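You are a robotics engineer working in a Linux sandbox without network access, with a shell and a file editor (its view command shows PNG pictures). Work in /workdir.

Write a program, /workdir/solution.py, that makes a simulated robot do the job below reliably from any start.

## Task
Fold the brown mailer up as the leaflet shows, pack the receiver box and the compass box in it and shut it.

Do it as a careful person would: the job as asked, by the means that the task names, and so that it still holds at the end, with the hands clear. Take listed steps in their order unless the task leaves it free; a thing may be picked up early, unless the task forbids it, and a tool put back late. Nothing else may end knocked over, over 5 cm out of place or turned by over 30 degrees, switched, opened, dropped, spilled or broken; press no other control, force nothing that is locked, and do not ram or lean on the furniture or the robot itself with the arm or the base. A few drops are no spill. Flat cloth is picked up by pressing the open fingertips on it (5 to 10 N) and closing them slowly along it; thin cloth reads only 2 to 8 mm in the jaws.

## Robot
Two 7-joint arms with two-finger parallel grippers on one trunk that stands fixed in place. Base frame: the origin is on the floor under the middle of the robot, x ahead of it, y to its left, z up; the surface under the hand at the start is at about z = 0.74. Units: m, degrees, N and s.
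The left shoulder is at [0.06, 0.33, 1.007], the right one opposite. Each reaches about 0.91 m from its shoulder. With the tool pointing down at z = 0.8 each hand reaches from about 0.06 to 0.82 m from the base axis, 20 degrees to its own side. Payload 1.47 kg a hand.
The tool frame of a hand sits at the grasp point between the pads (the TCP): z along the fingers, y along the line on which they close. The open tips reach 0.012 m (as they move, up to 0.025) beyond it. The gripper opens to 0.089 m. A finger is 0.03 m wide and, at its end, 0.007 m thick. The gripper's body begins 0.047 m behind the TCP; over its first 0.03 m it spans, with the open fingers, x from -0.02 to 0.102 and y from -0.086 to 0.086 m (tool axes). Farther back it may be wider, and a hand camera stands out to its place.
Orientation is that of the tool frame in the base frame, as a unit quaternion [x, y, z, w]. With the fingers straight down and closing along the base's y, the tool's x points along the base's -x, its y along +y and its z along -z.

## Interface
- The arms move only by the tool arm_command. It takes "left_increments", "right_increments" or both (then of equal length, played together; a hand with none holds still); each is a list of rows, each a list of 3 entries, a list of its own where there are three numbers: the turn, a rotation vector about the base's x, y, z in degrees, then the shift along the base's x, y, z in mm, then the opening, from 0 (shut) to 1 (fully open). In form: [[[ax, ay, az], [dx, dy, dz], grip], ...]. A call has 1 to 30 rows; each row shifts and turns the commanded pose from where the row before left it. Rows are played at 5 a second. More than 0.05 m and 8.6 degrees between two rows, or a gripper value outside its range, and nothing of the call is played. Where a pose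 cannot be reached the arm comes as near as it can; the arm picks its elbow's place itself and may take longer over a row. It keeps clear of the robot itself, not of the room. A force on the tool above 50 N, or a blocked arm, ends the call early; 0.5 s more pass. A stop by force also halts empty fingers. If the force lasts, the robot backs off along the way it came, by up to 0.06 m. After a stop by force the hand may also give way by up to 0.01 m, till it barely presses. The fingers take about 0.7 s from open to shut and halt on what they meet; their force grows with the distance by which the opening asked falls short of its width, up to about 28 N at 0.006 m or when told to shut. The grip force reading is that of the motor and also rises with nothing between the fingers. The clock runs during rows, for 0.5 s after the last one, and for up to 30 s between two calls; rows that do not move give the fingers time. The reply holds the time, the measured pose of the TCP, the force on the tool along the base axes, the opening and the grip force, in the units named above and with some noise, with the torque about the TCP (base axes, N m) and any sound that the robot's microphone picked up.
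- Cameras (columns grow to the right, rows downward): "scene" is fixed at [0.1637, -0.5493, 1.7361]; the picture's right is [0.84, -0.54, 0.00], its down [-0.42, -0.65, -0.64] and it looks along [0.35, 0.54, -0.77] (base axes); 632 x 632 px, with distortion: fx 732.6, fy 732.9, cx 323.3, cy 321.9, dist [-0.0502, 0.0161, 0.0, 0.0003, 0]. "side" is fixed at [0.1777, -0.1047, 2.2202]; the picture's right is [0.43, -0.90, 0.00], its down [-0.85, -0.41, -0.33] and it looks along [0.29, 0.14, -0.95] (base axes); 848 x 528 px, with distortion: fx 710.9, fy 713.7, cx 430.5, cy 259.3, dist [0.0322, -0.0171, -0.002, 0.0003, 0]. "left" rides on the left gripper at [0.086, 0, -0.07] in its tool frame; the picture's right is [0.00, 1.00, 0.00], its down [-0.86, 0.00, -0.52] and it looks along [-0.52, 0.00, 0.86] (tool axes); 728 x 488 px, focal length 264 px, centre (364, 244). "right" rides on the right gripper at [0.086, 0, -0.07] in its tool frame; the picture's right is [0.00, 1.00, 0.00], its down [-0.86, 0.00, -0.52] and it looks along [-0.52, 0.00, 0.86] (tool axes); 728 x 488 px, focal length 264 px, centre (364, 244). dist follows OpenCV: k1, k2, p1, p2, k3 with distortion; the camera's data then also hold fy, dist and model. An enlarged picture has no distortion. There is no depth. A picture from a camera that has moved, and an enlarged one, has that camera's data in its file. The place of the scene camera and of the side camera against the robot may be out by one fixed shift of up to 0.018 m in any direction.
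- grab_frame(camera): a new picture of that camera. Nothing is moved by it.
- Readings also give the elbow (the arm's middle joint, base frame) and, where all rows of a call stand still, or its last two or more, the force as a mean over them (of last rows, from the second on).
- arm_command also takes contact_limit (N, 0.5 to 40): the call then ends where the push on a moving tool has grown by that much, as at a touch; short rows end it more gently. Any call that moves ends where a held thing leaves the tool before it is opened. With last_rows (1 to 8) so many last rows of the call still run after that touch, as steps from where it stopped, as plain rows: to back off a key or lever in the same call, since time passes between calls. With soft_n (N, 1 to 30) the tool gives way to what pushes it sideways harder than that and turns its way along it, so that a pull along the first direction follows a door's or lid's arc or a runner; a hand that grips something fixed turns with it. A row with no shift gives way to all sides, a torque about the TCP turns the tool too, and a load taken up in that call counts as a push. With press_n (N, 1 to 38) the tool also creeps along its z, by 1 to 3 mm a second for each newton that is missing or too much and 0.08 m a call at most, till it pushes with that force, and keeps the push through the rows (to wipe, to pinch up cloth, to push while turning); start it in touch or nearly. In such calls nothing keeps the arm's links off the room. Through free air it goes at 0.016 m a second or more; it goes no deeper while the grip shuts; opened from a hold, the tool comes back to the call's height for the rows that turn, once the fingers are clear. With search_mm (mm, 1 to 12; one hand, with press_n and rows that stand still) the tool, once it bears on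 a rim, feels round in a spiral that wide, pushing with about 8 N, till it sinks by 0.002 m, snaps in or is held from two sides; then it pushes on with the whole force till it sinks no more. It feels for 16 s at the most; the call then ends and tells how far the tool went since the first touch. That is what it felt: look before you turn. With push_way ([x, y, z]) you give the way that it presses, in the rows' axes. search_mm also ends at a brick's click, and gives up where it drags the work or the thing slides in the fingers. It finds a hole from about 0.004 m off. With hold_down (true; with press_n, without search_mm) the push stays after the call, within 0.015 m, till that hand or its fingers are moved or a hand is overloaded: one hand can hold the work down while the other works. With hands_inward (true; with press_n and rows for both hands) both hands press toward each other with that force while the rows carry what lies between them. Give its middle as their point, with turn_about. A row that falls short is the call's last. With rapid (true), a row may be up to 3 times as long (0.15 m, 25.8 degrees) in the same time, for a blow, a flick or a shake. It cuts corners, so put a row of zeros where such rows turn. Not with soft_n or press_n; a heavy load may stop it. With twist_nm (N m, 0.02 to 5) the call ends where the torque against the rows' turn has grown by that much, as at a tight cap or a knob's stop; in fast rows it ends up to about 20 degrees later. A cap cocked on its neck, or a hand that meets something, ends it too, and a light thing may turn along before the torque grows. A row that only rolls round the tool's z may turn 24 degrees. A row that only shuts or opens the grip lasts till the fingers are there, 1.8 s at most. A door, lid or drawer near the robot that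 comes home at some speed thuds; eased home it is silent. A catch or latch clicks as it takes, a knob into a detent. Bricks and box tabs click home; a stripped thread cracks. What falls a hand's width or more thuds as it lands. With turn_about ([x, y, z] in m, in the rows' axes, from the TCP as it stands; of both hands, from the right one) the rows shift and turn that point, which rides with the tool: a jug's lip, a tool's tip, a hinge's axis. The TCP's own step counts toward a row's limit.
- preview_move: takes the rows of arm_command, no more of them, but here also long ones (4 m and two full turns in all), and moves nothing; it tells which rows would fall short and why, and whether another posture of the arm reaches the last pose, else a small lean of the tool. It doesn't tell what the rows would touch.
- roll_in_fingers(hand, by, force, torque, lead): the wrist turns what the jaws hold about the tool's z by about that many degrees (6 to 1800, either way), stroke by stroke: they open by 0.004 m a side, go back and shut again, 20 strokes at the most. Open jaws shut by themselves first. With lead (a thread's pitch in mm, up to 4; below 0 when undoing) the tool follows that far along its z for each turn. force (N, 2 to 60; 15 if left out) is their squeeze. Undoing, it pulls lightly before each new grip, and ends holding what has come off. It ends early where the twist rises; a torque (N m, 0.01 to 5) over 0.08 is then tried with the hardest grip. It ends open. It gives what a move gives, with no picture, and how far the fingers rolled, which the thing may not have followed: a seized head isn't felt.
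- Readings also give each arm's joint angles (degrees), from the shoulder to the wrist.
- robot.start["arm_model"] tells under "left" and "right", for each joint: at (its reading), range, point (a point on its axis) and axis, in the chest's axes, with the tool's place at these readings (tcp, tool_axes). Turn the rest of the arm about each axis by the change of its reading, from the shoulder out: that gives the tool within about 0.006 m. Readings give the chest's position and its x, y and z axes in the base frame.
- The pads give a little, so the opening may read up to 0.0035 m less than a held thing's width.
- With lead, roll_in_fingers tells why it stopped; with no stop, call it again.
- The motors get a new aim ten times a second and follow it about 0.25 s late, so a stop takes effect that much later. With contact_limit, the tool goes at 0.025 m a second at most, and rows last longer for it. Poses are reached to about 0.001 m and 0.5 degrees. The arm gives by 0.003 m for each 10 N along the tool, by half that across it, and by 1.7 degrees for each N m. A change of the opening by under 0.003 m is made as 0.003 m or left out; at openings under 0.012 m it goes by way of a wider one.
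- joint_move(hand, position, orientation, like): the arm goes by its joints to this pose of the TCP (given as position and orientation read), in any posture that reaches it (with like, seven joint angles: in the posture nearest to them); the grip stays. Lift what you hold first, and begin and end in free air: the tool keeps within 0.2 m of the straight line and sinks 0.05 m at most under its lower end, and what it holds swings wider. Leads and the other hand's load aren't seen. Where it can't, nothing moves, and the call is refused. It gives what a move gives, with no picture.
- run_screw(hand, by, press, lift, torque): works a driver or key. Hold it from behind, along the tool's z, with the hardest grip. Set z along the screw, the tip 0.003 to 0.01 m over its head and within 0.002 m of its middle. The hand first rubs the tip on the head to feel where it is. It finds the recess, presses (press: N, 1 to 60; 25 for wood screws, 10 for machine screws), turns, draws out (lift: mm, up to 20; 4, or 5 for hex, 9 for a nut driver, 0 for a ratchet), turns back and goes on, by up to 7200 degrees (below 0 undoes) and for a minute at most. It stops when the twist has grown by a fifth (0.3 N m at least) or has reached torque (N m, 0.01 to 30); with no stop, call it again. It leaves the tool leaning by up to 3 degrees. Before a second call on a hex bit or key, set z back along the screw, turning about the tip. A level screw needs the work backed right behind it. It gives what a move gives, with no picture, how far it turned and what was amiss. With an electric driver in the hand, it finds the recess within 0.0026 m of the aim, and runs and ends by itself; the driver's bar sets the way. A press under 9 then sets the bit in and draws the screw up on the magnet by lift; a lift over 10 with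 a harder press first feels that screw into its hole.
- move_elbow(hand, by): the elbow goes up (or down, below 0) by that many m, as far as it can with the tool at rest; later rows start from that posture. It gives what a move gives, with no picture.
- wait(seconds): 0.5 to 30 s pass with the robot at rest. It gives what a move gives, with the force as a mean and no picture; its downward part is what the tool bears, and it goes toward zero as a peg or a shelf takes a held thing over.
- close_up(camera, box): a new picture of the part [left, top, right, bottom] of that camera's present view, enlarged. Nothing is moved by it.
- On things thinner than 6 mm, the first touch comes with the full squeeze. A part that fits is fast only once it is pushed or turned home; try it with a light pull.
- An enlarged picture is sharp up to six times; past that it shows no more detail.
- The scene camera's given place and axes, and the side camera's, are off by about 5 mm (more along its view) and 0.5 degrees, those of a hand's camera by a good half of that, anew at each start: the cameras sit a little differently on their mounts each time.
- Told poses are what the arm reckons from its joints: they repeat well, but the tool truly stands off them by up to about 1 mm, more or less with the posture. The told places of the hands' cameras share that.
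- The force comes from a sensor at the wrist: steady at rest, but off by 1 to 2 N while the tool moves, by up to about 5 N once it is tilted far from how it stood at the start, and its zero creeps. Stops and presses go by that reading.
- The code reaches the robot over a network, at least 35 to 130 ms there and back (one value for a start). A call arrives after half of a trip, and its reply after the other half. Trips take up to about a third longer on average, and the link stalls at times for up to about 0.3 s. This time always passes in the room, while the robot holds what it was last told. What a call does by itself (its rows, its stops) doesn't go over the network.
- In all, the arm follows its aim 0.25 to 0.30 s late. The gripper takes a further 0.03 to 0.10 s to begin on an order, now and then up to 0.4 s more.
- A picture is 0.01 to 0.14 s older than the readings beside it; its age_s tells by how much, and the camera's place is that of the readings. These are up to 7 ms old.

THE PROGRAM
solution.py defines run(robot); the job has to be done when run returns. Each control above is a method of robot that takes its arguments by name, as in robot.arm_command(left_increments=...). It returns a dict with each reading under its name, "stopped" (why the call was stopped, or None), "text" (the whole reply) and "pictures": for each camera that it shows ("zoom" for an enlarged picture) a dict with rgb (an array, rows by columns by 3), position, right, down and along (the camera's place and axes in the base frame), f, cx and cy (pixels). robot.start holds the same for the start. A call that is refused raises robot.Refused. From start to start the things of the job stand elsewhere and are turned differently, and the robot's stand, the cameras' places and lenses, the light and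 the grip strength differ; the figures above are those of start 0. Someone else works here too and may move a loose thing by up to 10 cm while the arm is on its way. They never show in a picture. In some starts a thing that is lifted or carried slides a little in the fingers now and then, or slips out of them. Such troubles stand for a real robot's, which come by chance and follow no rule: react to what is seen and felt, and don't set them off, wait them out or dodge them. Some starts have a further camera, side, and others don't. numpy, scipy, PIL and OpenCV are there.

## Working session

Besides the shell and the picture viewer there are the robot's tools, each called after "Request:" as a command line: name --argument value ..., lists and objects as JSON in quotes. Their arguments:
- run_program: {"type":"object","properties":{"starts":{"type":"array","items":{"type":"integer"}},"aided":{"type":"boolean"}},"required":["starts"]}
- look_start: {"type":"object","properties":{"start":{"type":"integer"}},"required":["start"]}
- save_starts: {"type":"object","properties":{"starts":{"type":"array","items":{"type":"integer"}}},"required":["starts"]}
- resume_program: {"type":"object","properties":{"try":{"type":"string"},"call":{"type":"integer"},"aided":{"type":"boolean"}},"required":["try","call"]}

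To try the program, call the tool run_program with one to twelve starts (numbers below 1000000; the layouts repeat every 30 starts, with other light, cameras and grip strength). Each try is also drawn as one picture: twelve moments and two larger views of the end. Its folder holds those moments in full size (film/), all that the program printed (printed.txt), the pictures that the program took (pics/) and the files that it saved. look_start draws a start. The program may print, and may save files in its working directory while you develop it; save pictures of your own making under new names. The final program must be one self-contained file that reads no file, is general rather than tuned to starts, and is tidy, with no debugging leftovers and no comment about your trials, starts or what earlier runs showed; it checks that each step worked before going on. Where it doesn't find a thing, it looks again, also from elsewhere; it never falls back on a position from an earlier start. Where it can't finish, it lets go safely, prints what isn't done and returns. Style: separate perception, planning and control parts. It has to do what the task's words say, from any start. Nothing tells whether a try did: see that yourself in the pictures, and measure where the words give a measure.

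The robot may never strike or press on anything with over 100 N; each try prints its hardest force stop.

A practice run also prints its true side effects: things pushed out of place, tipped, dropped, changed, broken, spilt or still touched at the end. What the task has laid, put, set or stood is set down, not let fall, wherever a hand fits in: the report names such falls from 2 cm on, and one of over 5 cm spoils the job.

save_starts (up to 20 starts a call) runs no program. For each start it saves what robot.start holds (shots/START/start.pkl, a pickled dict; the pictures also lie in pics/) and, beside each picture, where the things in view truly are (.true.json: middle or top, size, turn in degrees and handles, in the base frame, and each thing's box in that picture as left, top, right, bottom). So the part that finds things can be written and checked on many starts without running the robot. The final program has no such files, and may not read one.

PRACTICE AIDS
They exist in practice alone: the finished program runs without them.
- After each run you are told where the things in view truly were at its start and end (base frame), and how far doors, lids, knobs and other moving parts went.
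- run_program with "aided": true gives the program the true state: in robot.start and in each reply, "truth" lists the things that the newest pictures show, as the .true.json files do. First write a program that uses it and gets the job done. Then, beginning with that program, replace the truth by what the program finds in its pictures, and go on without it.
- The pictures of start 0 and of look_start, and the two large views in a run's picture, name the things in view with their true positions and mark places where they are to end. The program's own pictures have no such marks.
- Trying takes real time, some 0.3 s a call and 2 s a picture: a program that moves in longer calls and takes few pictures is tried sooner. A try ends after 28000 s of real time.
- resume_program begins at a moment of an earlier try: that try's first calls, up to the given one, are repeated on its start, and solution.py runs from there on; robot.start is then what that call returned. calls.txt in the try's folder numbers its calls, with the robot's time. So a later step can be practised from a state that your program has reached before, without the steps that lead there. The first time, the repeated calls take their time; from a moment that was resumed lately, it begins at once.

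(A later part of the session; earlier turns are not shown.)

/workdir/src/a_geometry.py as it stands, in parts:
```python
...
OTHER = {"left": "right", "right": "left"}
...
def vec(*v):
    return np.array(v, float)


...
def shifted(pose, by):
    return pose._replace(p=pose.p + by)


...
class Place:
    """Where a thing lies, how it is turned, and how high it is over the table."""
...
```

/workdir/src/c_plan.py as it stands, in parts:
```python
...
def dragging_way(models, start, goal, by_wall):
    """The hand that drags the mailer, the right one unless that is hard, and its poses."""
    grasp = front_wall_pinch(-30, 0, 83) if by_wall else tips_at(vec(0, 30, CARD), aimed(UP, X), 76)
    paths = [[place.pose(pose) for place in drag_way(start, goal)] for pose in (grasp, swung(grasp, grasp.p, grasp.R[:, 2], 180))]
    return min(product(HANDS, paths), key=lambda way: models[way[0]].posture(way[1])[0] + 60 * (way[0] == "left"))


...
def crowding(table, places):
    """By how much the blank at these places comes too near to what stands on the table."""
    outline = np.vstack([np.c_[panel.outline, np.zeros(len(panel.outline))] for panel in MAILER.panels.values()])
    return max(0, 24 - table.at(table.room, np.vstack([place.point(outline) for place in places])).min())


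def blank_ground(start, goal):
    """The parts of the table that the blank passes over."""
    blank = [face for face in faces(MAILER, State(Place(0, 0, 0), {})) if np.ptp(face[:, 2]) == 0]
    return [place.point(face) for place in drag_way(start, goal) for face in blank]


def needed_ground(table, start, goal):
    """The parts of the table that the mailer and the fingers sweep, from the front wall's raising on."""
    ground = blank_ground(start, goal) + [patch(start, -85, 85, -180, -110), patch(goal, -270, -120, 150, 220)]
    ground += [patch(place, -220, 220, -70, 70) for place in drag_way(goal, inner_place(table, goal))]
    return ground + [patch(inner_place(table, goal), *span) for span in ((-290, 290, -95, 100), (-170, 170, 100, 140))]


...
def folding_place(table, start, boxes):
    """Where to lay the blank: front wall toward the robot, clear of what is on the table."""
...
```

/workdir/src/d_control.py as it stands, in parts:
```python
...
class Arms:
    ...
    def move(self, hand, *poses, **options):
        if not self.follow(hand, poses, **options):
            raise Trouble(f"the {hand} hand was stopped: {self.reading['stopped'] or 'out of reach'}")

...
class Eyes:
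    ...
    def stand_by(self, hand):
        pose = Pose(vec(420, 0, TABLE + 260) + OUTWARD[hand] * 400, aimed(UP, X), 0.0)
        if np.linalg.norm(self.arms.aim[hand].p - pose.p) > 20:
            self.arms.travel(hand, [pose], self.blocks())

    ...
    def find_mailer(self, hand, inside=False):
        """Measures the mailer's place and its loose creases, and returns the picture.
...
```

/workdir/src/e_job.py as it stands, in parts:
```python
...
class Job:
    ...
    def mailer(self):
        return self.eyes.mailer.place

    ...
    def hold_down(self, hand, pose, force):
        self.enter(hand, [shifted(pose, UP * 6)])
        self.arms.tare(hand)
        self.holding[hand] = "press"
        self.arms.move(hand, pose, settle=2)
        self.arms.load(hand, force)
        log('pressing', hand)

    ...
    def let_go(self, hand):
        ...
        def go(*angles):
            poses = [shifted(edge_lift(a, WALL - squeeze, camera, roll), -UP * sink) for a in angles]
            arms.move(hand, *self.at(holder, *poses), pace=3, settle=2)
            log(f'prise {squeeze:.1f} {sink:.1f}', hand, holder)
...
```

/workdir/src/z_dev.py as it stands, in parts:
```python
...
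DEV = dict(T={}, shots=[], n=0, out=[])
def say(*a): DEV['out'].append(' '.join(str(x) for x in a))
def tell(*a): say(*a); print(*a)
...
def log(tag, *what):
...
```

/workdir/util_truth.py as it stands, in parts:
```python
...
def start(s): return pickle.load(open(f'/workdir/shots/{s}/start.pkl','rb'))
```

```bash
cd /workdir && for s in 45 21 2 5 11 26; do echo "--- $s"; grep -h "tilted\|under\|level\|TROUBLE\|MOVED\|thud\|REACH\|refused" runs/070_start$s/log.txt | sed 's/ | off.*tilt/ tilt/; s/  */ /g; s/ \(L\|R\)\(B\|F\)E=\(89\|90\|91\)?\?//g' | cut -c1-190; done
```

```text
--- 45
[125 t259] tilted |r e[-0.3 0.1 -0.4] F[ 0.3 0.7 -0.2] g2.7/0 | FW=80 ROW=2 tilt 8
[126 t261] under |l e[ 0.3 -0. 0.3] F[-0.2 -0. -0.8] g0.0/0 | FW=82 LLW=2 tilt 8
[127 t263] level |r e[ 0.6 -0.1 0.4] F[0.4 0.7 0.3] g3.2/0 |l e[-0. -0.1 0.4] F[-0.2 0.1 -0.7] g0.0/0 | FW=93 LLW=3 tilt 10
[297 t709] tilted |r e[ 0.1 -0.1 0. ] F[-0.1 -0.5 -0.9] g2.7/0 | BW=74 FW=74 LFE=88? LLW=9? tilt 7
[298 t711] under |l e[ 0. -0.3 -0.6] F[ 0.2 0.8 -0.7] g14.0/14 | BW=74 FW=74 LFE=88? LLW=9? tilt 7
[299 t712] level |r e[0. 0.5 0.6] F[ 0.6 -0.4 0.5] g3.2/0 |l e[-0.4 -0.5 -0.8] F[-0. 0.9 -1.2] g13.5/14 | BW=74 FW=74 LFE=88 LIW=6 LLW=9? LOW=13 LWT=7 tilt 2
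[368 t853] tilted |l e[-0.5 -1. -0.1] F[ 0. -0.1 -0.1] g9.7/0 | BW=88 FW=88 LIW=91 LLW=9 LOW=90 LWT=90 tilt 9
[369 t855] under |r e[-0.4 0.3 0.1] F[ 0.8 -0.1 -0.7] g14.0/14 | BW=88 FW=88 LIW=91 LLW=9 LOW=90 LWT=90 ROW=2 tilt 9
[370 t856] level |l e[-0.1 0.1 0.6] F[-0.5 -0.5 0.3] g9.7/0 |r e[-0.3 0.3 -0.1] F[ 1.1 -0.1 -1.3] g13.5/14 | BW=88 FW=88 LIW=91 LLW=9 LOW=90 LWT=90 RIW=7 ROW=14 RWT=8 tilt 1
--- 21
[120 t247] tilted |r e[-0.1 0. -0.1] F[ 0.5 0.6 -0.3] g3.0/0 | FW=80 LFE=-6 RFE=-6 ROW=2 tilt 8
[121 t249] under |l e[1.2 0.4 0.1] F[-0.1 -0.1 -0.4] g0.0/0 | FW=82 LFE=-6 LLW=2 RFE=-6 tilt 8
[122 t251] level |r e[-0.1 0. 0.7] F[1.6 0.5 0. ] g3.3/0 |l e[ 0.2 -0. -0.1] F[-0.6 -0.4 -0.5] g0.0/0 | FW=93 LFE=-6 LLW=3 RFE=-6 tilt 10
[292 t696] tilted |r e[-0.7 -0.1 0.1] F[ 0.4 -0.8 -0.3] g3.0/0 | BW=74 FW=75 LBE=88? LLW=10? tilt 7
[293 t698] under |l e[ 0.4 -0.2 0.5] F[ 0.3 -0.1 -0.1] g14.1/14 | BW=74 FW=75 LBE=88? LLW=10? tilt 7
[294 t700] level |r e[ 0.2 -0.3 0.2] F[ 1.1 -0.7 0.4] g3.3/0 |l e[ 0.1 -0.1 0.3] F[ 0.2 -0.1 -0.5] g13.7/14 | BW=74 FW=75 LBE=88? LIW=7 LLW=10? LOW=14 LWT=8 tilt 1
[361 t836] tilted |l e[-0.7 -0.7 0.5] F[ 0.2 -0.7 0.2] g9.6/0 | BW=88 FW=88 LIW=90 LLW=9 LOW=90 LWT=91 tilt 8
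[362 t838] under |r e[-1.1 1.3 1.2] F[ 0.8 -0.9 0.5] g14.1/14 | BW=88 FW=88 LIW=90 LLW=9 LOW=90 LWT=91 ROW=3 RWT=2 tilt 8
[363 t840] level |l e[-0.7 0.6 0.6] F[-1.4 -0.4 0. ] g9.6/0 |r e[-0.3 1.2 1.1] F[ 1.8 -0.7 0.2] g13.7/14 | BW=88 FW=88 LIW=90 LLW=9 LOW=90 LWT=91 RIW=7 ROW=14 RWT=8 tilt 1
 MOVED [454] compass box [0.689, -0.245, 0.748] [0.634, -0.28, 0.748] 2.0
[455 t1020] TROUBLE the right jaws shut to 0.0 mm |l e[ 0.3 -0.6 0.4] F[-0.2 0.1 0.3] g0.0/0 |r e[ 1.2 -1.4 0.2] F[-0. 0.3 0.1] g0.0/0 | BW=90 FW=90? LIW=90? LLW=9? LOW=90? LWT=90? RIW=91 RO
--- 2
[126 t269] tilted |r e[ 0. -0. -0.4] F[-0.2 -0.1 -0.3] g2.7/0 | FW=80 LFE=-6 RFE=-6 ROW=2 tilt 8
[127 t271] under |l e[-0.8 0.9 -0.2] F[-2.7 2.3 5.1] g0.0/0 | FW=81 LFE=-6 LLW=2 RFE=-6 tilt 8
[128 t272] level |r e[ 0.2 -0.1 0.5] F[ 0.7 0.3 -0.1] g3.1/0 |l e[-0.4 0.8 -0.2] F[-2.3 2.4 4.6] g0.0/0 | FW=92 LFE=-6 LLW=3 RFE=-6 tilt 10
[298 t718] tilted |r e[-0.5 0.4 1. ] F[ 0.5 -0.9 -1.2] g3.1/0 | BW=75 FW=75 LLW=10? tilt 7
[299 t720] under |l e[ 0.3 -0. -0.3] F[-0. 1.5 -0.1] g14.0/14 | BW=75 FW=75 LLW=10? tilt 7
[300 t722] level |r e[0.4 0.1 0.8] F[ 1.1 -0.7 -0.2] g3.1/0 |l e[-0. -0. -0.5] F[-0.3 1.4 -0.6] g13.7/14 | BW=75 FW=75 LIW=7 LLW=10? LOW=13 LWT=7 tilt 1
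[368 t861] tilted |l e[ 0.3 -0.7 0.5] F[ 0.5 -0.7 -0.3] g9.7/0 | BW=89 FW=90 LIW=88 LLW=9 LOW=90 LWT=93 tilt 9
[369 t863] under |r e[-0.1 -0.2 0.2] F[ 0.9 -0.9 -0.9] g14.0/14 | BW=89 FW=90 LIW=88 LLW=9 LOW=90 LWT=93 ROW=2 tilt 9
[370 t864] level |l e[-0.3 -0.1 0.9] F[-0.6 -0.4 -0.9] g9.7/0 |r e[ 0.4 -0.2 0. ] F[ 1.6 -1. -1.5] g13.7/14 | BW=89 FW=90 LIW=88 LLW=9 LOW=90 LWT=93 RIW=7 ROW=14 RWT=8 tilt 1
--- 5
[121 t263] tilted |r e[-0.2 -0.2 -0.6] F[-0.2 -0.5 -0.3] g2.9/0 | FW=80 ROW=2 tilt 8
[122 t265] under |l e[-0. -0. -0.1] F[-1.9 0.2 -0.8] g0.0/0 | FW=82 LLW=2 tilt 8
[123 t267] level |r e[-0.1 -0. 0.1] F[ 0.1 -0.9 0.1] g2.9/0 |l e[-0.4 -0. 0.2] F[-2.1 0.4 -0.9] g0.0/0 | FW=93 LLW=3 tilt 10
[293 t713] tilted |r e[-0.3 0.3 0.4] F[-0.2 -0.4 -0.8] g2.9/0 | BW=74 FW=75 LLW=10? tilt 7
[294 t715] under |l e[ 0.9 -0.4 0. ] F[-1.3 0. -0.4] g14.0/14 | BW=74 FW=75 LLW=10? tilt 7
[295 t716] level |r e[ 0.5 0.9 -0. ] F[ 0.1 -0.2 -0. ] g3.1/0 |l e[ 0.7 -0.5 -0.2] F[-1.6 -0.1 -1. ] g13.5/14 | BW=74 FW=75 LIW=7 LLW=10? LOW=13 LWT=8 tilt 1
[362 t857] tilted |l e[ 0.4 -0.2 -0. ] F[-1.1 0.1 -0.3] g9.6/0 | BW=88 FW=89 LIW=90 LLW=9 LOW=90 LWT=90 RFE=88? tilt 9
[363 t859] under |r e[-0.2 0.1 0.4] F[ 0.7 -0.5 -0.4] g14.0/14 | BW=88 FW=89 LIW=90 LLW=9 LOW=90 LWT=90 RFE=88 ROW=3 tilt 9
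[364 t860] level |l e[-0.5 0.5 0.5] F[-1.6 0.3 -0.4] g9.6/0 |r e[-0.2 0. 0.3] F[ 0.5 -0.4 -0.7] g13.5/14 | BW=89 FW=89 LIW=90 LLW=9 LOW=90 LWT=90 RFE=88 RIW=7 ROW=14 RWT=8 tilt 1
 MOVED [418] receiver box [0.543, 0.367, 0.748] [0.495, 0.313, 0.748] -94.0
[418 t979] TROUBLE the left hand was stopped: stopped in row 10 (left hand): the force on the tool changed by as much as was asked; the commanded pose now lies on the row's line, as far alon
--- 11
[141 t289] tilted |r e[-0. -0.2 0.2] F[-0.4 -0.1 -0.1] g2.9/0 | FW=80 LFE=-6 RFE=-6 ROW=2 tilt 8
[142 t292] under |l e[ 0. 0.1 -0.1] F[-0.4 -0.9 -1.8] g0.0/0 | FW=82 LFE=-6 LLW=2 RFE=-6 tilt 8
[143 t293] level |r e[0.3 0.8 0.2] F[0.1 0.1 0.6] g3.2/0 |l e[-0.5 0.2 -0.1] F[-0.8 -0.7 -2.1] g0.0/0 | FW=93 LFE=-6 LLW=3 RFE=-6 tilt 10
[313 t730] tilted |r e[-0.2 -0.8 0.6] F[-0.8 -0.2 0.4] g2.9/0 | BW=74 FW=75 LBE=88? LLW=10? tilt 7
[314 t732] under |l e[0.8 0.1 0. ] F[ 0.7 0.2 -1.2] g14.0/14 | BW=74 FW=75 LBE=88? LLW=10? tilt 7
[315 t733] level |r e[ 0. -0.1 0.9] F[-0.4 -0. 1.3] g3.2/0 |l e[0.7 0.1 0. ] F[ 0.7 0.4 -1.7] g13.7/14 | BW=74 FW=75 LBE=88? LIW=7 LLW=10? LOW=13 LWT=8 tilt 1
[383 t871] tilted |l e[ 1.2 -0. -0.3] F[-0.1 -0.7 -0.6] g9.6/0 | BW=88 FW=88 LIW=91 LLW=10 LOW=90 LWT=90 tilt 8
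[384 t873] under |r e[0. 0.2 0.4] F[ 0.7 -0.5 -0.6] g14.0/14 | BW=88 FW=88 LIW=91 LLW=10 LOW=90 LWT=90 ROW=3 tilt 8
[385 t874] level |l e[ 0.8 -0. 0.1] F[-1.1 -0.9 -0.6] g9.6/0 |r e[0.3 0.4 0.4] F[ 0.6 -0.5 -1.1] g13.7/14 | BW=88 FW=88 LIW=91 LLW=10 LOW=90 LWT=90 RIW=7 ROW=14 RWT=8 tilt 1
--- 26
[121 t265] tilted |r e[-0.2 0.2 0.9] F[ 0.8 -0.2 0. ] g2.9/0 | FW=80 LFE=-6 RFE=-6 ROW=2 tilt 9
[122 t267] under |l e[-0. 0.2 -0.5] F[-0.4 0.1 -0.3] g0.0/0 | FW=81 LFE=-6 LLW=2 RFE=-6 tilt 8
[123 t269] level |r e[-0.5 -0.1 0.5] F[ 1.1 -0.3 0.4] g3.2/0 |l e[-0.4 0.2 -0.5] F[-0.6 0.3 -0.1] g0.0/0 | FW=93 LFE=-6 LLW=3 RFE=-6 tilt 10
[293 t712] tilted |r e[ 0. -0.3 0.3] F[ 0.1 -0.1 -0.1] g2.9/0 | BW=74 FW=75 LLW=10? tilt 7
[294 t714] under |l e[0.4 0.4 0.3] F[-0.5 -0.2 0.5] g13.9/14 | BW=74 FW=75 LLW=10? tilt 7
[295 t715] level |r e[ 0.9 -0.1 0.5] F[0.5 0. 0.9] g3.2/0 |l e[-0. 0.4 0.1] F[-1.3 -0.2 -0.1] g13.6/14 | BW=75 FW=75 LIW=7 LLW=10? LOW=13 LWT=7 tilt 1
[363 t853] tilted |l e[-0.6 -0.3 -0.3] F[0.3 0.1 0.1] g9.6/0 | BW=89 FW=90 LIW=91 LLW=9 LOW=90 LWT=90 tilt 8
[364 t854] under |r e[ 0. -0.1 -0.1] F[ 1.4 -1. -0.2] g13.6/14 | BW=89 FW=90 LIW=91 LLW=9 LOW=90 LWT=90 ROW=3 tilt 8
[365 t856] level |l e[-0.1 -0.2 -0.1] F[-0.8 0.4 -0.4] g9.6/0 |r e[ 0.3 -0.1 0. ] F[ 2.1 -0.9 -0.6] g13.6/14 | BW=89 FW=90 LIW=91 LLW=9 LOW=90 LWT=90 RIW=7 ROW=14 RWT=8 tilt 1
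 MOVED [551] compass box [0.5, -0.034, 0.755] [0.506, -0.033, 0.753] -1.0
```

```bash
cd /workdir && sed -n '/== 3 /,/== 5 /p' runs/070_start45/log.txt | cut -c1-200; echo; sed -n '/pack the receiver/,/fold the tuck/p' runs/070_start21/log.txt | sed 's/ || .*//; s/ | BW.*//' | cut -c1-200; echo;  sed -n '/pack the receiver/,/fold the tuck/p' runs/070_start5/log.txt | sed 's/ || .*//; s/ | BW.*//' | cut -c1-200
```

```text
== 3 slide the blank within reach [42]
== 4 raise the front wall [42]
[45 t82] look | 495.6 76.4 -114.9 n335 s0.96 err [0.2 0.6] -0.1 right  || 
[55 t101] pressing |r e[-5.6  4.3 17.9] F[ 1.1 -0.5 28.3] g0.0/0 |  | off [0.2 0.6 1. ] -0 tilt 0
[58 t106] look | 495.6 78.1 -115.0 n311 s0.96 err [1.7 1.3] 0.0 left  || 
[64 t120] prise -7.0 0.5 |l e[-0.4 -0.2  0.2] F[-0.2  0.2 -0.2] g0.0/0 |r e[-5.6  4.3 17.9] F[ 0.8 -0.4 28.1] g0.0/0 |  | off [1.7 1.3 1. ] 0 tilt 0
[65 t121] prise -7.0 2.0 |l e[-0.2  0.3  1.7] F[-1.  -0.   2.2] g0.0/0 |r e[-5.6  4.3 17.9] F[ 0.9 -0.5 28.2] g0.0/0 |  | off [1.7 1.3 1. ] 0 tilt 0
[67 t124] prise 1.5 2.7 |l e[ 0.5 -1.1  2.5] F[ 0.  -3.4  5.9] g0.0/0 |r e[-6.   5.7 19.2] F[-0.4  0.9 28.6] g0.0/0 |  | off [1.7 1.3 1. ] 0 tilt 0
[69 t127] prise 5.6 1.9 |l e[ 0.3 -3.6  1.6] F[ 0.2 -8.1  6.6] g0.0/0 |r e[-5.7  7.5 20.2] F[ 0.7  2.4 30.1] g0.0/0 |  | off [1.7 1.3 1. ] 0 tilt 0
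[71 t130] prise 9.9 0.9 |l e[ 0.5 -7.1  0.7] F[ -0.  -13.9   8.9] g0.0/0 |r e[-6.   9.8 20.6] F[-0.1  4.5 30.5] g0.0/0 |  | off [1.7 1.3 1. ] 0 tilt 0
[73 t132] prise 11.2 -0.1 |l e[ 0.5 -8.2 -0.3] F[ -0.4 -15.5   8.1] g0.0/0 |r e[-5.9 11.4 20.8] F[ 0.   6.5 29.9] g0.0/0 |  | off [1.7 1.3 1. ] 0 tilt 0
[74 t134] prise 11.6 -0.1 |l e[ 0.3 -8.9 -3.7] F[  0.9 -11.6  -0.7] g0.0/0 |r e[-5.9 11.4 20.8] F[ 0.4  6.3 30.1] g0.0/0 | FW=5 | off [1.7 1.3 1. ] 0 tilt 0
[75 t136] prise 14.5 -0.1 |l e[  0.6 -11.7  -4.9] F[  0.3 -17.5   0. ] g0.0/0 |r e[-5.9 11.5 20.8] F[ 0.1  6.8 29.9] g0.0/0 | FW=12 | off [1.7 1.3 1. ] 0 tilt 0
[76 t138] prise 13.5 -0.1 |l e[  0.2 -11.1  -3.5] F[  0.3 -18.5   3.3] g0.0/0 |r e[-5.9 11.6 20.8] F[-0.2  7.  29.7] g0.0/0 | FW=24 | off [1.7 1.3 1. ] 0 tilt 0
[77 t141] prise 11.8 -0.1 |l e[ 0.4 -8.4  1.3] F[ -1.  -17.   10.5] g0.0/0 |r e[-5.9 11.7 20.8] F[-0.2  7.1 29.5] g0.0/0 | FW=43 | off [1.3 2.2 1. ] 0 tilt 0
[85 t153] look | 495.8 78.1 -115.0 n292 s0.96 err [1.8 1.1] 0.0 left front=19 || FW=18
[91 t186] overfolded |l e[-0.4 -3.4  1.1] F[ 0.3 -7.5  3.6] g24.0/24 |r e[-5.8  8.3 18.2] F[-2.4  4.4 25.3] g0.0/0 | FW=141 LFE=-13 RFE=-13 | off [1.8 1.1 1. ] 0 tilt 0
[101 t206] look | 494.1 75.4 -114.9 n344 s0.97 err [-0.9  0.6] -0.1 right front=84 || FW=84
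== 5 turn the blank [101]

== 14 pack the receiver box [396]
[407 t933] look | 511.2 -0.4 -90.2 n234 s0.90 err [0.6 0.8] 0.2 left back=90 lid=-1 LW=9 RW=0
[407 t933] inside 0.00 0.00 | r [-419.8   97.2    8. ] y-71 t0 | c [243.9 178.7   8. ] y90 t0
[412 t941] receiver | 608.2 419.2 19.4 n52 s1.00 err [ 1.7 -0.8] -0.4
[415 t945] receiver | 607.9 419.2 19.5 n48 s1.00 err [ 2.  -0.9] -0.5
[418 t954] picked receiver |l e[0.2 0.2 1.1] F[ 0.  -0.1  0.4] g44.4/0
   STOPPED [428] stopped in row 20 (left hand): the force on the tool changed by as much as was asked; the commanded pose now l
[428 t972] set down |l e[0. 0. 0.] F[0.2 0.5 0.6] g44.4/0
[436 t986] look | 512.0 -1.0 -90.2 n234 s0.91 err [1. 1.] 0.2 left back=90 lid=-1 LW=9 RW=0
[436 t986] inside 0.58 0.00 [-34.   -5.5  19. ] | r [-32.   -3.1  11. ] y90 t0 | c [243.3 178.    8. ] y90 t0
== 15 pack the compass box [436]
[444 t998] look | 512.7 -1.7 -90.5 n236 s0.98 err [0.3 0.3] 0.5 right back=90 lid=-1 LW=9 RW=0
[444 t998] inside 0.00 0.00 | r [-32.7  -4.   11. ] y90 t0 | c [241.8 178.3   8. ] y90 t0
[449 t1006] compass | 688.3 -245.6 0.6 n52 s1.00 err [0.7 0.6] -0.6
[452 t1011] compass | 688.5 -245.5 0.4 n42 s1.00 err [0.5 0.5] -0.4
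   MOVED [454] compass box [0.689, -0.245, 0.748] [0.634, -0.28, 0.748] 2.0
[455 t1020] TROUBLE the right jaws shut to 0.0 mm |l e[ 0.3 -0.6  0.4] F[-0.2  0.1  0.3] g0.0/0 |r e[ 1.2 -1.4  0.2] F[-0.   0.3  0.1] g0.0/0
[465 t1041] look | 512.7 -1.9 -90.5 n234 s0.97 err [0.1 0.3] 0.5 right back=90 lid=-1 LW=9 RW=0
[470 t1047] look | 512.9 -2.0 -90.5 n237 s0.98 err [0.  0.1] 0.5 right back=90 lid=-1 LW=9 RW=0
[470 t1047] inside 0.00 0.00 | r [-32.9  -4.2  11. ] y90 t0 | c [277.  123.5   8. ] y92 t0
[475 t1055] compass | 634.9 -280.1 2.2 n57 s0.98 err [-0.9  0.1] -0.2
[478 t1060] compass | 633.9 -280.4 1.5 n40 s0.95 err [0.2 0.4] 0.5
[481 t1068] picked compass |r e[-0.5 -0.4 -0.5] F[0.2 0.3 0.4] g52.2/0
   STOPPED [491] stopped in row 20 (right hand): the force on the tool changed by as much as was asked; the commanded pose now 
[491 t1086] set down |r e[0. 0. 0.] F[-0.   0.2  0.8] g52.2/0
[499 t1100] look | 513.7 -1.3 -90.5 n235 s0.98 err [-0.3 -0.7] 0.5 right back=90 lid=-1 LW=9 RW=0
[499 t1100] inside 0.63 0.00 [31.  -3.5 20. ] | r [-36.3  -4.   11. ] y90 t0 | c [30.7 -2.5 11. ] y270 t0
== 16 fold the tuck flap [499]

== 14 pack the receiver box [397]
[408 t958] look | 507.8 -4.0 -90.2 n212 s0.91 err [-0.   0.2] 0.2 left back=90 lid=-1 LW=9 RW=1
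[408 t958] inside 0.00 0.00 | r [-371.1   34.2    8. ] y6 t0 | c [230.5 181.9   8. ] y-42 t0
[413 t966] receiver | 542.1 366.8 -84.3 n63 s1.00 err [-0.1  0.9] 0.3
[416 t972] receiver | 542.2 366.4 -84.0 n39 s0.81 err [-0.5  0.8] 0.0
   MOVED [418] receiver box [0.543, 0.367, 0.748] [0.495, 0.313, 0.748] -94.0
   STOPPED [418] stopped in row 10 (left hand): the force on the tool changed by as much as was asked; the commanded pose now l
[418 t979] TROUBLE the left hand was stopped: stopped in row 10 (left hand): the force on the tool changed by as much as was asked; the commanded pose now lies on the row's line, as far along as the t
[425 t994] look | 509.1 -4.3 -90.5 n225 s0.96 err [-0.3 -1.1] 0.5 right back=90 lid=-1 LW=9 RW=0
[433 t1006] look | 507.8 -3.9 -90.1 n215 s0.91 err [0.1 0.2] 0.1 left back=90 lid=-1 LW=9 RW=1
[433 t1006] inside 0.00 0.00 | r [-316.8  -13.6    8. ] y-4 t0 | c [230.7 181.8   8. ] y-42 t0
[438 t1014] receiver | 494.7 312.3 -94.6 n52 s0.83 err [-0.7  0.3] 0.6
[441 t1020] receiver | 494.4 311.9 -94.2 n42 s0.88 err [-1.1  0.5] 0.2
[444 t1028] picked receiver |l e[ 0.1  0.  -0. ] F[-0.3  0.1 -0.2] g44.5/0
   STOPPED [452] stopped in row 20 (left hand): the force on the tool changed by as much as was asked; the commanded pose now l
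[452 t1042] set down |l e[0. 0. 0.] F[-0.   0.6 -0.1] g44.5/0
[460 t1057] look | 508.2 -4.1 -90.2 n218 s0.90 err [-0.1  0.8] 0.2 left back=90 lid=-1 LW=9 RW=1
[460 t1057] inside 0.50 0.00 [-33.  -2.  19.] | r [-31.1  -0.3  11. ] y-90 t0 | c [230.3 181.5   8. ] y-42 t0
== 15 pack the compass box [460]
[468 t1070] look | 509.8 -5.0 -90.6 n233 s0.95 err [-1.  -0.8] 0.6 right back=90 lid=-1 LW=10 RW=0
[468 t1070] inside 0.00 0.00 | r [-32.   -2.1  11. ] y-89 t0 | c [228.1 181.6   8. ] y-41 t0
[473 t1078] compass | 688.2 -235.5 408.2 n53 s1.00 err [ 0.9 -0.3] -0.2
[476 t1084] compass | 689.1 -236.4 408.3 n42 s1.00 err [1. 1.] -0.3
[479 t1092] picked compass |r e[-0.5  0.2 -0.2] F[-0.   0.3  0.2] g52.0/0
   STOPPED [489] stopped in row 20 (right hand): the force on the tool changed by as much as was asked; the commanded pose now 
[489 t1111] set down |r e[0. 0. 0.] F[0.3 0.3 0.3] g52.0/0
[497 t1126] look | 510.1 -4.8 -90.4 n231 s0.95 err [-0.8 -1.1] 0.4 right back=90 lid=-1 LW=10 RW=0
[497 t1126] inside 0.62 0.00 [33.  -0.5 20. ] | r [-34.7  -2.4  11. ] y270 t0 | c [31.2 -0.9 11. ] y89 t0
== 16 fold the tuck flap [497]
```

```bash
cd /workdir && cat <<'EOF' | ./b.sh
def script(j, first):
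    go(j, 0, 0)
    m = j.mailer
    j.start = Place(m.x + (35 if m.x < 520 else -50), m.y - 45 * np.sign(m.y), m.yaw)
    j.goal = folding_place(j.eyes.table, j.start, j.eyes.boxes.values())
    j.ground = blank_ground(j.mailer, j.start) + needed_ground(j.eyes.table, j.start, j.goal)
    tell('from', m.x, m.y, m.yaw, 'to', j.start.x, j.start.y, 'crowding', crowding(j.eyes.table, [j.start]))
    go(j, 1, 3)
    tell('now', j.mailer.x, j.mailer.y, j.mailer.yaw)
    go(j, 4, 4)
EOF
ls shots/0
```

```text
pics
start.pkl
```

Request:
run_program --starts '[45,11,26,0]' --aided true

```text
start 45: the program ran to its end; ended at 242 s after 114 calls; force stops 0; side effects: none; picture: runs/071_start45/film.png
truly, at the start (base frame, m): brown mailer middle [0.496, 0.076, 0.741], turned -115.0 degrees; receiver box middle [0.486, 0.338, 0.748], turned 47.0 degrees; brown mailer inside top [0.5, 0.075, 0.743], turned -115.0 degrees; compass box middle [0.558, -0.251, 0.748], turned -44.0 degrees; brown mailer left front ear middle [0.467, 0.216, 0.741], turned to -0.0 degrees (shut 90.0, open 0.0); brown mailer left outer wall middle [0.547, 0.188, 0.741], turned to -0.0 degrees (shut 90.0, open 0.0); brown mailer left wall top middle [0.561, 0.218, 0.741], turned to 0.0 degrees (shut 90.0, open 0.0); brown mailer left inner wall middle [0.575, 0.247, 0.741], turned to 0.0 degrees (shut 90.0, open 0.0); brown mailer front wall middle [0.418, 0.112, 0.741], turned to 0.0 degrees (shut 90.0, open 0.0); brown mailer right inner wall middle [0.417, -0.094, 0.741], turned to 0.0 degrees (shut 90.0, open 0.0); brown mailer right wall top middle [0.431, -0.065, 0.741], turned to 0.0 degrees (shut 90.0, open 0.0); brown mailer right outer wall middle [0.444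, -0.035, 0.741], turned to -0.0 degrees (shut 90.0, open 0.0); brown mailer right back ear middle [0.525, -0.063, 0.741], turned to 0.0 degrees (shut 90.0, open 0.0); brown mailer left back ear middle [0.621, 0.145, 0.741], turned to 0.0 degrees (shut 90.0, open 0.0); brown mailer right front ear middle [0.371, 0.008, 0.741], turned to -0.0 degrees (shut 90.0, open 0.0); brown mailer right lid wing middle [0.608, -0.09, 0.741], turned to 0.0 degrees (shut 90.0, open 0.0)
truly, at the end (base frame, m): brown mailer middle [0.507, 0.05, 0.741], turned -113.0 degrees; receiver box middle [0.486, 0.338, 0.748], turned 47.0 degrees; brown mailer inside top [0.511, 0.048, 0.743], turned -113.0 degrees; compass box middle [0.689, -0.262, 0.748], turned -43.0 degrees; brown mailer right front ear middle [0.405, -0.032, 0.769], turned to -7.9 degrees (shut 90.0, open 0.0); brown mailer right outer wall middle [0.459, -0.064, 0.742], turned to 0.1 degrees (shut 90.0, open 0.0); brown mailer right wall top middle [0.446, -0.094, 0.742], turned to -0.0 degrees (shut 90.0, open 0.0); brown mailer right inner wall middle [0.434, -0.124, 0.742], turned to -0.0 degrees (shut 90.0, open 0.0); brown mailer front wall middle [0.453, 0.073, 0.771], turned to 85.3 degrees (shut 90.0, open 0.0); brown mailer right back ear middle [0.54, -0.089, 0.742], turned to 0.1 degrees (shut 90.0, open 0.0); brown mailer back wall middle [0.587, 0.016, 0.741], turned to -0.0 degrees (shut 90.0, open 0.0); brown mailer right lid wing middle [0.625, -0.113, 0.742], turned to 0.1 degrees (shut 90.0, open 0.0); brown mailer left front ear middle [0.495, 0.179, 0.769], turned to -7.9 degrees (shut 90.0, open 0.0); brown mailer lid middle [0.664, -0.017, 0.742], turned to 0.0 degrees (shut 90.0, open 0.0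); brown mailer left outer wall middle [0.555, 0.163, 0.742], turned to 0.0 degrees (shut 90.0, open 0.0); brown mailer left back ear middle [0.63, 0.122, 0.742], turned to 0.3 degrees (shut 90.0, open 0.0)
truly, parts that move: brown mailer left front ear turns from 90 (shut) to 0 (open) degrees: -0 at the start, -19.2 to -0 on the way, -7.9 at the end; brown mailer left outer wall turns from 90 (shut) to 0 (open) degrees: -0 at the start, -0 to 0.1 on the way, 0 at the end; brown mailer left wall top turns from 90 (shut) to 0 (open) degrees: 0 at the start, 0 to 0 on the way, 0 at the end; brown mailer left inner wall turns from 90 (shut) to 0 (open) degrees: 0 at the start, 0 to 0 on the way, 0 at the end; brown mailer front wall turns from 90 (shut) to 0 (open) degrees: 0 at the start, 0 to 143.2 on the way, 85.3 at the end; brown mailer right inner wall turns from 90 (shut) to 0 (open) degrees: 0 at the start, 0 to 0 on the way, -0 at the end; brown mailer right wall top turns from 90 (shut) to 0 (open) degrees: 0 at the start, 0 to 0 on the way, -0 at the end; brown mailer right outer wall turns from 90 (shut) to 0 (open) degrees: -0 at the start, -0 to 0.1 on the way, 0.1 at the end
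from 495.7612625058008 76.59291428863649 -114.94066590406345 to 530.7612625058008 31.592914288636493 crowding 24.0
now 508.6594129147483 50.107679938302866 -113.05211923983575
real 479 s, cpu 31

start 11: the program ran to its end; ended at 281 s after 135 calls; force stops 0; side effects: none; picture: runs/071_start11/film.png
truly, at the start (base frame, m): brown mailer middle [0.607, 0.004, 0.741], turned -120.0 degrees; receiver box middle [0.67, 0.267, 0.748], turned -33.0 degrees; brown mailer inside top [0.61, 0.002, 0.743], turned -120.0 degrees; compass box middle [0.592, -0.245, 0.748], turned -69.0 degrees; brown mailer right inner wall middle [0.512, -0.159, 0.741], turned to 0.0 degrees (shut 90.0, open 0.0); brown mailer right wall top middle [0.528, -0.131, 0.741], turned to 0.0 degrees (shut 90.0, open 0.0); brown mailer left front ear middle [0.592, 0.146, 0.741], turned to -0.0 degrees (shut 90.0, open 0.0); brown mailer right front ear middle [0.476, -0.053, 0.741], turned to -0.0 degrees (shut 90.0, open 0.0); brown mailer right outer wall middle [0.545, -0.102, 0.741], turned to -0.0 degrees (shut 90.0, open 0.0); brown mailer front wall middle [0.533, 0.047, 0.741], turned to 0.0 degrees (shut 90.0, open 0.0); brown mailer right back ear middle [0.622, -0.138, 0.741], turned to 0.0 degrees (shut 90.0, open 0.0); brown mailer left outer wall middle [0.669, 0.11, 0.741], turned to -0.0 degrees (shut 90.0, open 0.0); brown mailer left wall top middle [0.685, 0.138, 0.741], turned to 0.0 degrees (shut 90.0, open 0.0); brown mailer left inner wall middle [0.702, 0.166, 0.741], turned to 0.0 degrees (shut 90.0, open 0.0); brown mailer right lid wing middle [0.702, -0.172, 0.741], turned to 0.0 degrees (shut 90.0, open 0.0)
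truly, at the end (base frame, m): brown mailer middle [0.569, -0.028, 0.742], turned -122.0 degrees; receiver box middle [0.684, 0.344, 0.748], turned -34.0 degrees; brown mailer inside top [0.572, -0.03, 0.743], turned -122.0 degrees; compass box middle [0.592, -0.368, 0.748], turned -69.0 degrees; brown mailer right front ear middle [0.455, -0.091, 0.769], turned to -7.8 degrees (shut 90.0, open 0.0); brown mailer right outer wall middle [0.503, -0.132, 0.742], turned to 0.1 degrees (shut 90.0, open 0.0); brown mailer right wall top middle [0.485, -0.16, 0.742], turned to -0.0 degrees (shut 90.0, open 0.0); brown mailer right inner wall middle [0.468, -0.187, 0.742], turned to -0.0 degrees (shut 90.0, open 0.0); brown mailer front wall middle [0.519, 0.003, 0.771], turned to 85.2 degrees (shut 90.0, open 0.0); brown mailer right back ear middle [0.579, -0.171, 0.742], turned to 0.2 degrees (shut 90.0, open 0.0); brown mailer back wall middle [0.642, -0.074, 0.742], turned to 0.0 degrees (shut 90.0, open 0.0); brown mailer right lid wing middle [0.658, -0.208, 0.742], turned to 0.0 degrees (shut 90.0, open 0.0); brown mailer left front ear middle [0.578, 0.102, 0.769], turned to -7.8 degrees (shut 90.0, open 0.0); brown mailer lid middle [0.713, -0.12, 0.742], turned to -0.0 degrees (shut 90.0, open 0.0); brown mailer left outer wall middle [0.635, 0.076, 0.742], turned to 0.0 degrees (shut 90.0, open 0.0); brown mailer left back ear middle [0.702, 0.023, 0.742], turned to 0.3 degrees (shut 90.0, open 0.0)
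truly, parts that move: brown mailer right inner wall turns from 90 (shut) to 0 (open) degrees: 0 at the start, 0 to 0 on the way, -0 at the end; brown mailer right wall top turns from 90 (shut) to 0 (open) degrees: 0 at the start, 0 to 0 on the way, -0 at the end; brown mailer left front ear turns from 90 (shut) to 0 (open) degrees: -0 at the start, -19.1 to -0 on the way, -7.8 at the end; brown mailer right front ear turns from 90 (shut) to 0 (open) degrees: -0 at the start, -19.1 to -0 on the way, -7.8 at the end; brown mailer right outer wall turns from 90 (shut) to 0 (open) degrees: -0 at the start, -0 to 0.2 on the way, 0.1 at the end; brown mailer front wall turns from 90 (shut) to 0 (open) degrees: 0 at the start, 0 to 143.1 on the way, 85.2 at the end; brown mailer right back ear turns from 90 (shut) to 0 (open) degrees: 0 at the start, 0 to 0.2 on the way, 0.2 at the end; brown mailer left outer wall turns from 90 (shut) to 0 (open) degrees: -0 at the start, -0 to -0 on the way, 0 at the end
from 606.7317897183616 3.2667396877146384 -120.35398260337911 to 556.7317897183616 -41.73326031228536 crowding 0
now 571.2839267360879 -28.208317402882543 -122.54190478783555
real 532 s, cpu 36

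start 26: the program ran to its end; ended at 265 s after 119 calls; force stops 0; side effects: none; picture: runs/071_start26/film.png
truly, at the start (base frame, m): brown mailer middle [0.522, 0.103, 0.741], turned -87.0 degrees; receiver box middle [0.565, 0.381, 0.748], turned -115.0 degrees; brown mailer inside top [0.526, 0.103, 0.743], turned -87.0 degrees; compass box middle [0.6, -0.261, 0.748], turned -117.0 degrees; brown mailer right inner wall middle [0.531, -0.085, 0.741], turned to 0.0 degrees (shut 90.0, open 0.0); brown mailer right front ear middle [0.443, -0.016, 0.741], turned to -0.0 degrees (shut 90.0, open 0.0); brown mailer right wall top middle [0.53, -0.053, 0.741], turned to 0.0 degrees (shut 90.0, open 0.0); brown mailer right outer wall middle [0.528, -0.02, 0.741], turned to -0.0 degrees (shut 90.0, open 0.0); brown mailer right back ear middle [0.612, -0.008, 0.741], turned to 0.0 degrees (shut 90.0, open 0.0); brown mailer front wall middle [0.437, 0.099, 0.741], turned to 0.0 degrees (shut 90.0, open 0.0); brown mailer left front ear middle [0.433, 0.214, 0.741], turned to -0.0 degrees (shut 90.0, open 0.0); brown mailer left wall top middle [0.515, 0.259, 0.741], turned to 0.0 degrees (shut 90.0, open 0.0); brown mailer left inner wall middle [0.514, 0.291, 0.741], turned to 0.0 degrees (shut 90.0, open 0.0); brown mailer left outer wall middle [0.517, 0.226, 0.741], turned to -0.0 degrees (shut 90.0, open 0.0); brown mailer back wall middle [0.609, 0.107, 0.741], turned to -0.0 degrees (shut 90.0, open 0.0); brown mailer right lid wing middle [0.698, 0.007, 0.741], turned to 0.0 degrees (shut 90.0, open 0.0)
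truly, at the end (base frame, m): brown mailer middle [0.486, 0.072, 0.742], turned -90.0 degrees; receiver box middle [0.565, 0.381, 0.748], turned -115.0 degrees; brown mailer inside top [0.49, 0.072, 0.743], turned -90.0 degrees; compass box middle [0.688, -0.284, 0.748], turned -118.0 degrees; brown mailer right front ear middle [0.426, -0.043, 0.769], turned to -1.0 degrees (shut 90.0, open 0.0); brown mailer right outer wall middle [0.486, -0.051, 0.742], turned to -0.0 degrees (shut 90.0, open 0.0); brown mailer front wall middle [0.426, 0.072, 0.771], turned to 84.4 degrees (shut 90.0, open 0.0); brown mailer right wall top middle [0.486, -0.084, 0.742], turned to 0.0 degrees (shut 90.0, open 0.0); brown mailer right inner wall middle [0.486, -0.116, 0.742], turned to 0.0 degrees (shut 90.0, open 0.0); brown mailer right back ear middle [0.57, -0.043, 0.742], turned to 0.0 degrees (shut 90.0, open 0.0); brown mailer back wall middle [0.572, 0.072, 0.742], turned to 0.0 degrees (shut 90.0, open 0.0); brown mailer right lid wing middle [0.657, -0.032, 0.742], turned to 0.1 degrees (shut 90.0, open 0.0); brown mailer left front ear middle [0.426, 0.187, 0.769], turned to -1.0 degrees (shut 90.0, open 0.0); brown mailer lid middle [0.656, 0.072, 0.742], turned to -0.0 degrees (shut 90.0, open 0.0); brown mailer left outer wall middle [0.486, 0.195, 0.742], turned to 0.0 degrees (shut 90.0, open 0.0); brown mailer left inner wall middle [0.486, 0.26, 0.742], turned to -0.0 degrees (shut 90.0, open 0.0)
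truly, parts that move: brown mailer right inner wall turns from 90 (shut) to 0 (open) degrees: 0 at the start, 0 to 0 on the way, 0 at the end; brown mailer right front ear turns from 90 (shut) to 0 (open) degrees: -0 at the start, -14.3 to 0.1 on the way, -1 at the end; brown mailer right wall top turns from 90 (shut) to 0 (open) degrees: 0 at the start, 0 to 0 on the way, 0 at the end; brown mailer right outer wall turns from 90 (shut) to 0 (open) degrees: -0 at the start, -0 to 0.2 on the way, -0 at the end; brown mailer right back ear turns from 90 (shut) to 0 (open) degrees: 0 at the start, 0 to 0 on the way, 0 at the end; brown mailer front wall turns from 90 (shut) to 0 (open) degrees: 0 at the start, 0 to 141.7 on the way, 84.4 at the end; brown mailer left front ear turns from 90 (shut) to 0 (open) degrees: -0 at the start, -14.3 to -0 on the way, -1 at the end; brown mailer left wall top turns from 90 (shut) to 0 (open) degrees: 0 at the start, 0 to 0 on the way, -0 at the end
from 522.6026114287741 103.5373568361408 -87.47224463317407 to 472.60261142877414 58.5373568361408 crowding 24.0
now 487.6712926121656 71.97115643122201 -90.10863658332381
real 510 s, cpu 38

start 0: the program ran to its end; ended at 236 s after 112 calls; force stops 0; side effects: none; picture: runs/071_start0/film.png
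truly, at the start (base frame, m): brown mailer middle [0.606, 0.006, 0.741], turned 33.0 degrees; receiver box middle [0.59, 0.383, 0.748], turned 22.0 degrees; brown mailer inside top [0.603, 0.01, 0.743], turned 33.0 degrees; compass box middle [0.668, -0.282, 0.748], turned 21.0 degrees; brown mailer right lid wing middle [0.601, 0.206, 0.741], turned to 0.0 degrees (shut 90.0, open 0.0); brown mailer tuck flap middle [0.471, 0.218, 0.741], turned to -0.0 degrees (shut 90.0, open 0.0); brown mailer lid middle [0.514, 0.15, 0.741], turned to -0.0 degrees (shut 90.0, open 0.0); brown mailer right back ear middle [0.657, 0.139, 0.741], turned to 0.0 degrees (shut 90.0, open 0.0); brown mailer back wall middle [0.559, 0.079, 0.741], turned to -0.0 degrees (shut 90.0, open 0.0); brown mailer left lid wing middle [0.426, 0.095, 0.741], turned to 0.0 degrees (shut 90.0, open 0.0); brown mailer right outer wall middle [0.709, 0.072, 0.741], turned to -0.0 degrees (shut 90.0, open 0.0); brown mailer right wall top middle [0.737, 0.09, 0.741], turned to 0.0 degrees (shut 90.0, open 0.0); brown mailer right inner wall middle [0.764, 0.107, 0.741], turned to 0.0 degrees (shut 90.0, open 0.0); brown mailer left back ear middle [0.463, 0.016, 0.741], turned to 0.0 degrees (shut 90.0, open 0.0); brown mailer left outer wall middle [0.502, -0.06, 0.741], turned to -0.0 degrees (shut 90.0, open 0.0); brown mailer right front ear middle [0.748, -0.003, 0.741], turned to -0.0 degrees (shut 90.0, open 0.0)
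truly, at the end (base frame, m): brown mailer middle [0.569, -0.02, 0.742], turned 32.0 degrees; receiver box middle [0.59, 0.383, 0.748], turned 22.0 degrees; brown mailer inside top [0.567, -0.016, 0.743], turned 32.0 degrees; compass box middle [0.704, -0.279, 0.748], turned 21.0 degrees; brown mailer left front ear middle [0.503, -0.132, 0.769], turned to -1.1 degrees (shut 90.0, open 0.0); brown mailer left back ear middle [0.427, -0.008, 0.742], turned to 0.2 degrees (shut 90.0, open 0.0); brown mailer left outer wall middle [0.465, -0.085, 0.742], turned to 0.0 degrees (shut 90.0, open 0.0); brown mailer left wall top middle [0.437, -0.102, 0.742], turned to -0.0 degrees (shut 90.0, open 0.0); brown mailer left inner wall middle [0.409, -0.119, 0.742], turned to -0.0 degrees (shut 90.0, open 0.0); brown mailer front wall middle [0.601, -0.071, 0.77], turned to 82.6 degrees (shut 90.0, open 0.0); brown mailer left lid wing middle [0.391, 0.071, 0.742], turned to 0.0 degrees (shut 90.0, open 0.0); brown mailer back wall middle [0.524, 0.054, 0.741], turned to 0.0 degrees (shut 90.0, open 0.0); brown mailer lid middle [0.479, 0.125, 0.742], turned to 0.0 degrees (shut 90.0, open 0.0); brown mailer tuck flap middle [0.437, 0.194, 0.742], turned to -0.0 degrees (shut 90.0, open 0.0); brown mailer right front ear middle [0.699, -0.011, 0.769], turned to -1.1 degrees (shut 90.0, open 0.0); brown mailer right back ear middle [0.622, 0.113, 0.742], turned to 0.0 degrees (shut 90.0, open 0.0)
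truly, parts that move: brown mailer right lid wing turns from 90 (shut) to 0 (open) degrees: 0 at the start, 0 to 0 on the way, 0 at the end; brown mailer tuck flap turns from 90 (shut) to 0 (open) degrees: -0 at the start, -0 to -0 on the way, -0 at the end; brown mailer lid turns from 90 (shut) to 0 (open) degrees: -0 at the start, -0 to -0 on the way, 0 at the end; brown mailer right back ear turns from 90 (shut) to 0 (open) degrees: 0 at the start, 0 to 0 on the way, 0 at the end; brown mailer back wall turns from 90 (shut) to 0 (open) degrees: -0 at the start, -0 to 0.1 on the way, 0 at the end; brown mailer left lid wing turns from 90 (shut) to 0 (open) degrees: 0 at the start, 0 to 0 on the way, 0 at the end; brown mailer right outer wall turns from 90 (shut) to 0 (open) degrees: -0 at the start, -0 to -0 on the way, 0 at the end; brown mailer right wall top turns from 90 (shut) to 0 (open) degrees: 0 at the start, 0 to 0 on the way, 0 at the end
from 605.669867311032 6.5298814100335 32.51750892579042 to 555.669867311032 -38.4701185899665 crowding 0
now 572.9322659820451 -22.366941500884035 32.35830236682116
real 452 s, cpu 29
```

```bash
cd /workdir && for s in 45 0; do sed -n '/== 3 /,/== 4 /p' runs/071_start$s/log.txt | cut -c1-200; done; ls runs/071_start0; grep -n "" runs/071_start0/calls.txt | sed -n '1,5p;55,75p' | cut -c1-260
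```

```text
== 3 slide the blank within reach [42]
[50 t102] pressing |r e[-1.9 -0.1  6. ] F[0.2 0.3 7.3] g77.5/76 |  | off [-0.5  0.   1. ] -0 tilt 0
   STOPPED [53] stopped in row 4 (right hand): the held thing left the tool; the commanded pose is now the measured one
[59 t116] look | 508.7 50.1 -113.1 n336 s0.95 err [-0.   0.4] 0.1 right  || 
now 508.6594129147483 50.107679938302866 -113.05211923983575
== 4 raise the front wall [59]
== 3 slide the blank within reach [40]
[48 t98] pressing |r e[2.7 1.4 6.3] F[-0.7 -0.2  7.8] g76.6/76 |  | off [0.5 0.2 1. ] 0 tilt 0
[56 t110] look | 572.9 -22.4 32.4 n277 s0.96 err [-0.6  0.8] -0.4 right  || 
now 572.9322659820451 -22.366941500884035 32.35830236682116
== 4 raise the front wall [56]
calls.txt
film
film.png
log.txt
look056.jpg
look060.jpg
look073.jpg
look096.jpg
look112.jpg
pics
printed.txt
solution.py
step00.pkl
step01.pkl
step02.pkl
step03.pkl
step04.pkl
1:1 2.2 s arm_command
2:2 6.1 s joint_move
3:3 7.2 s wait
4:4 7.3 s grab_frame
5:5 9.8 s arm_command
55:55 109.6 s wait
56:56 109.7 s grab_frame
57:57 114.8 s joint_move
58:58 117.7 s joint_move
59:59 118.7 s wait
60:60 118.8 s grab_frame
61:61 124.0 s joint_move
62:62 128.6 s arm_command
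63:63 129.9 s arm_command
64:64 131.1 s arm_command
65:65 132.5 s arm_command
66:66 134.0 s arm_command
67:67 135.6 s arm_command
68:68 137.3 s arm_command
69:69 138.9 s arm_command
70:70 140.4 s arm_command
71:71 142.9 s joint_move
72:72 144.0 s wait
73:73 144.1 s grab_frame
74:74 147.6 s joint_move
75:75 152.3 s arm_command
```

```bash
cd /workdir && cat <<'EOF' | ./b.sh runs/071_start0/step03.pkl
def script(j, first):
    a = j.arms
    for force, pace, d in ((10, 15, vec(-50, -45, 0)), (5, 15, vec(50, 45, 0)), (20, 15, vec(-50, -45, 0)), (10, 5, vec(50, 45, 0))):
        goal = Place(j.mailer.x + d[0], j.mailer.y + d[1], j.mailer.yaw)
        hand, path = dragging_way(a.model, j.mailer, goal, False)
        j.eyes.stand_by(OTHER[hand])
        j.hold_down(hand, path[0], force)
        path = [shifted(pose, a.aim[hand].p - path[0].p) for pose in path]
        say('force', force, 'pace', pace)
        for p in path[1:6]:
            a.move(hand, p, pace=pace, settle=1)
            log('drag', hand)
        j.eyes.mailer = j.eyes.mailer._replace(place=goal)
        j.let_go(hand)
        j.eyes.find_mailer(hand)
        say('short by', goal.x - j.mailer.x, goal.y - j.mailer.y)
    print('\n'.join(DEV['out']))
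EOF
```

```text
call 40
```

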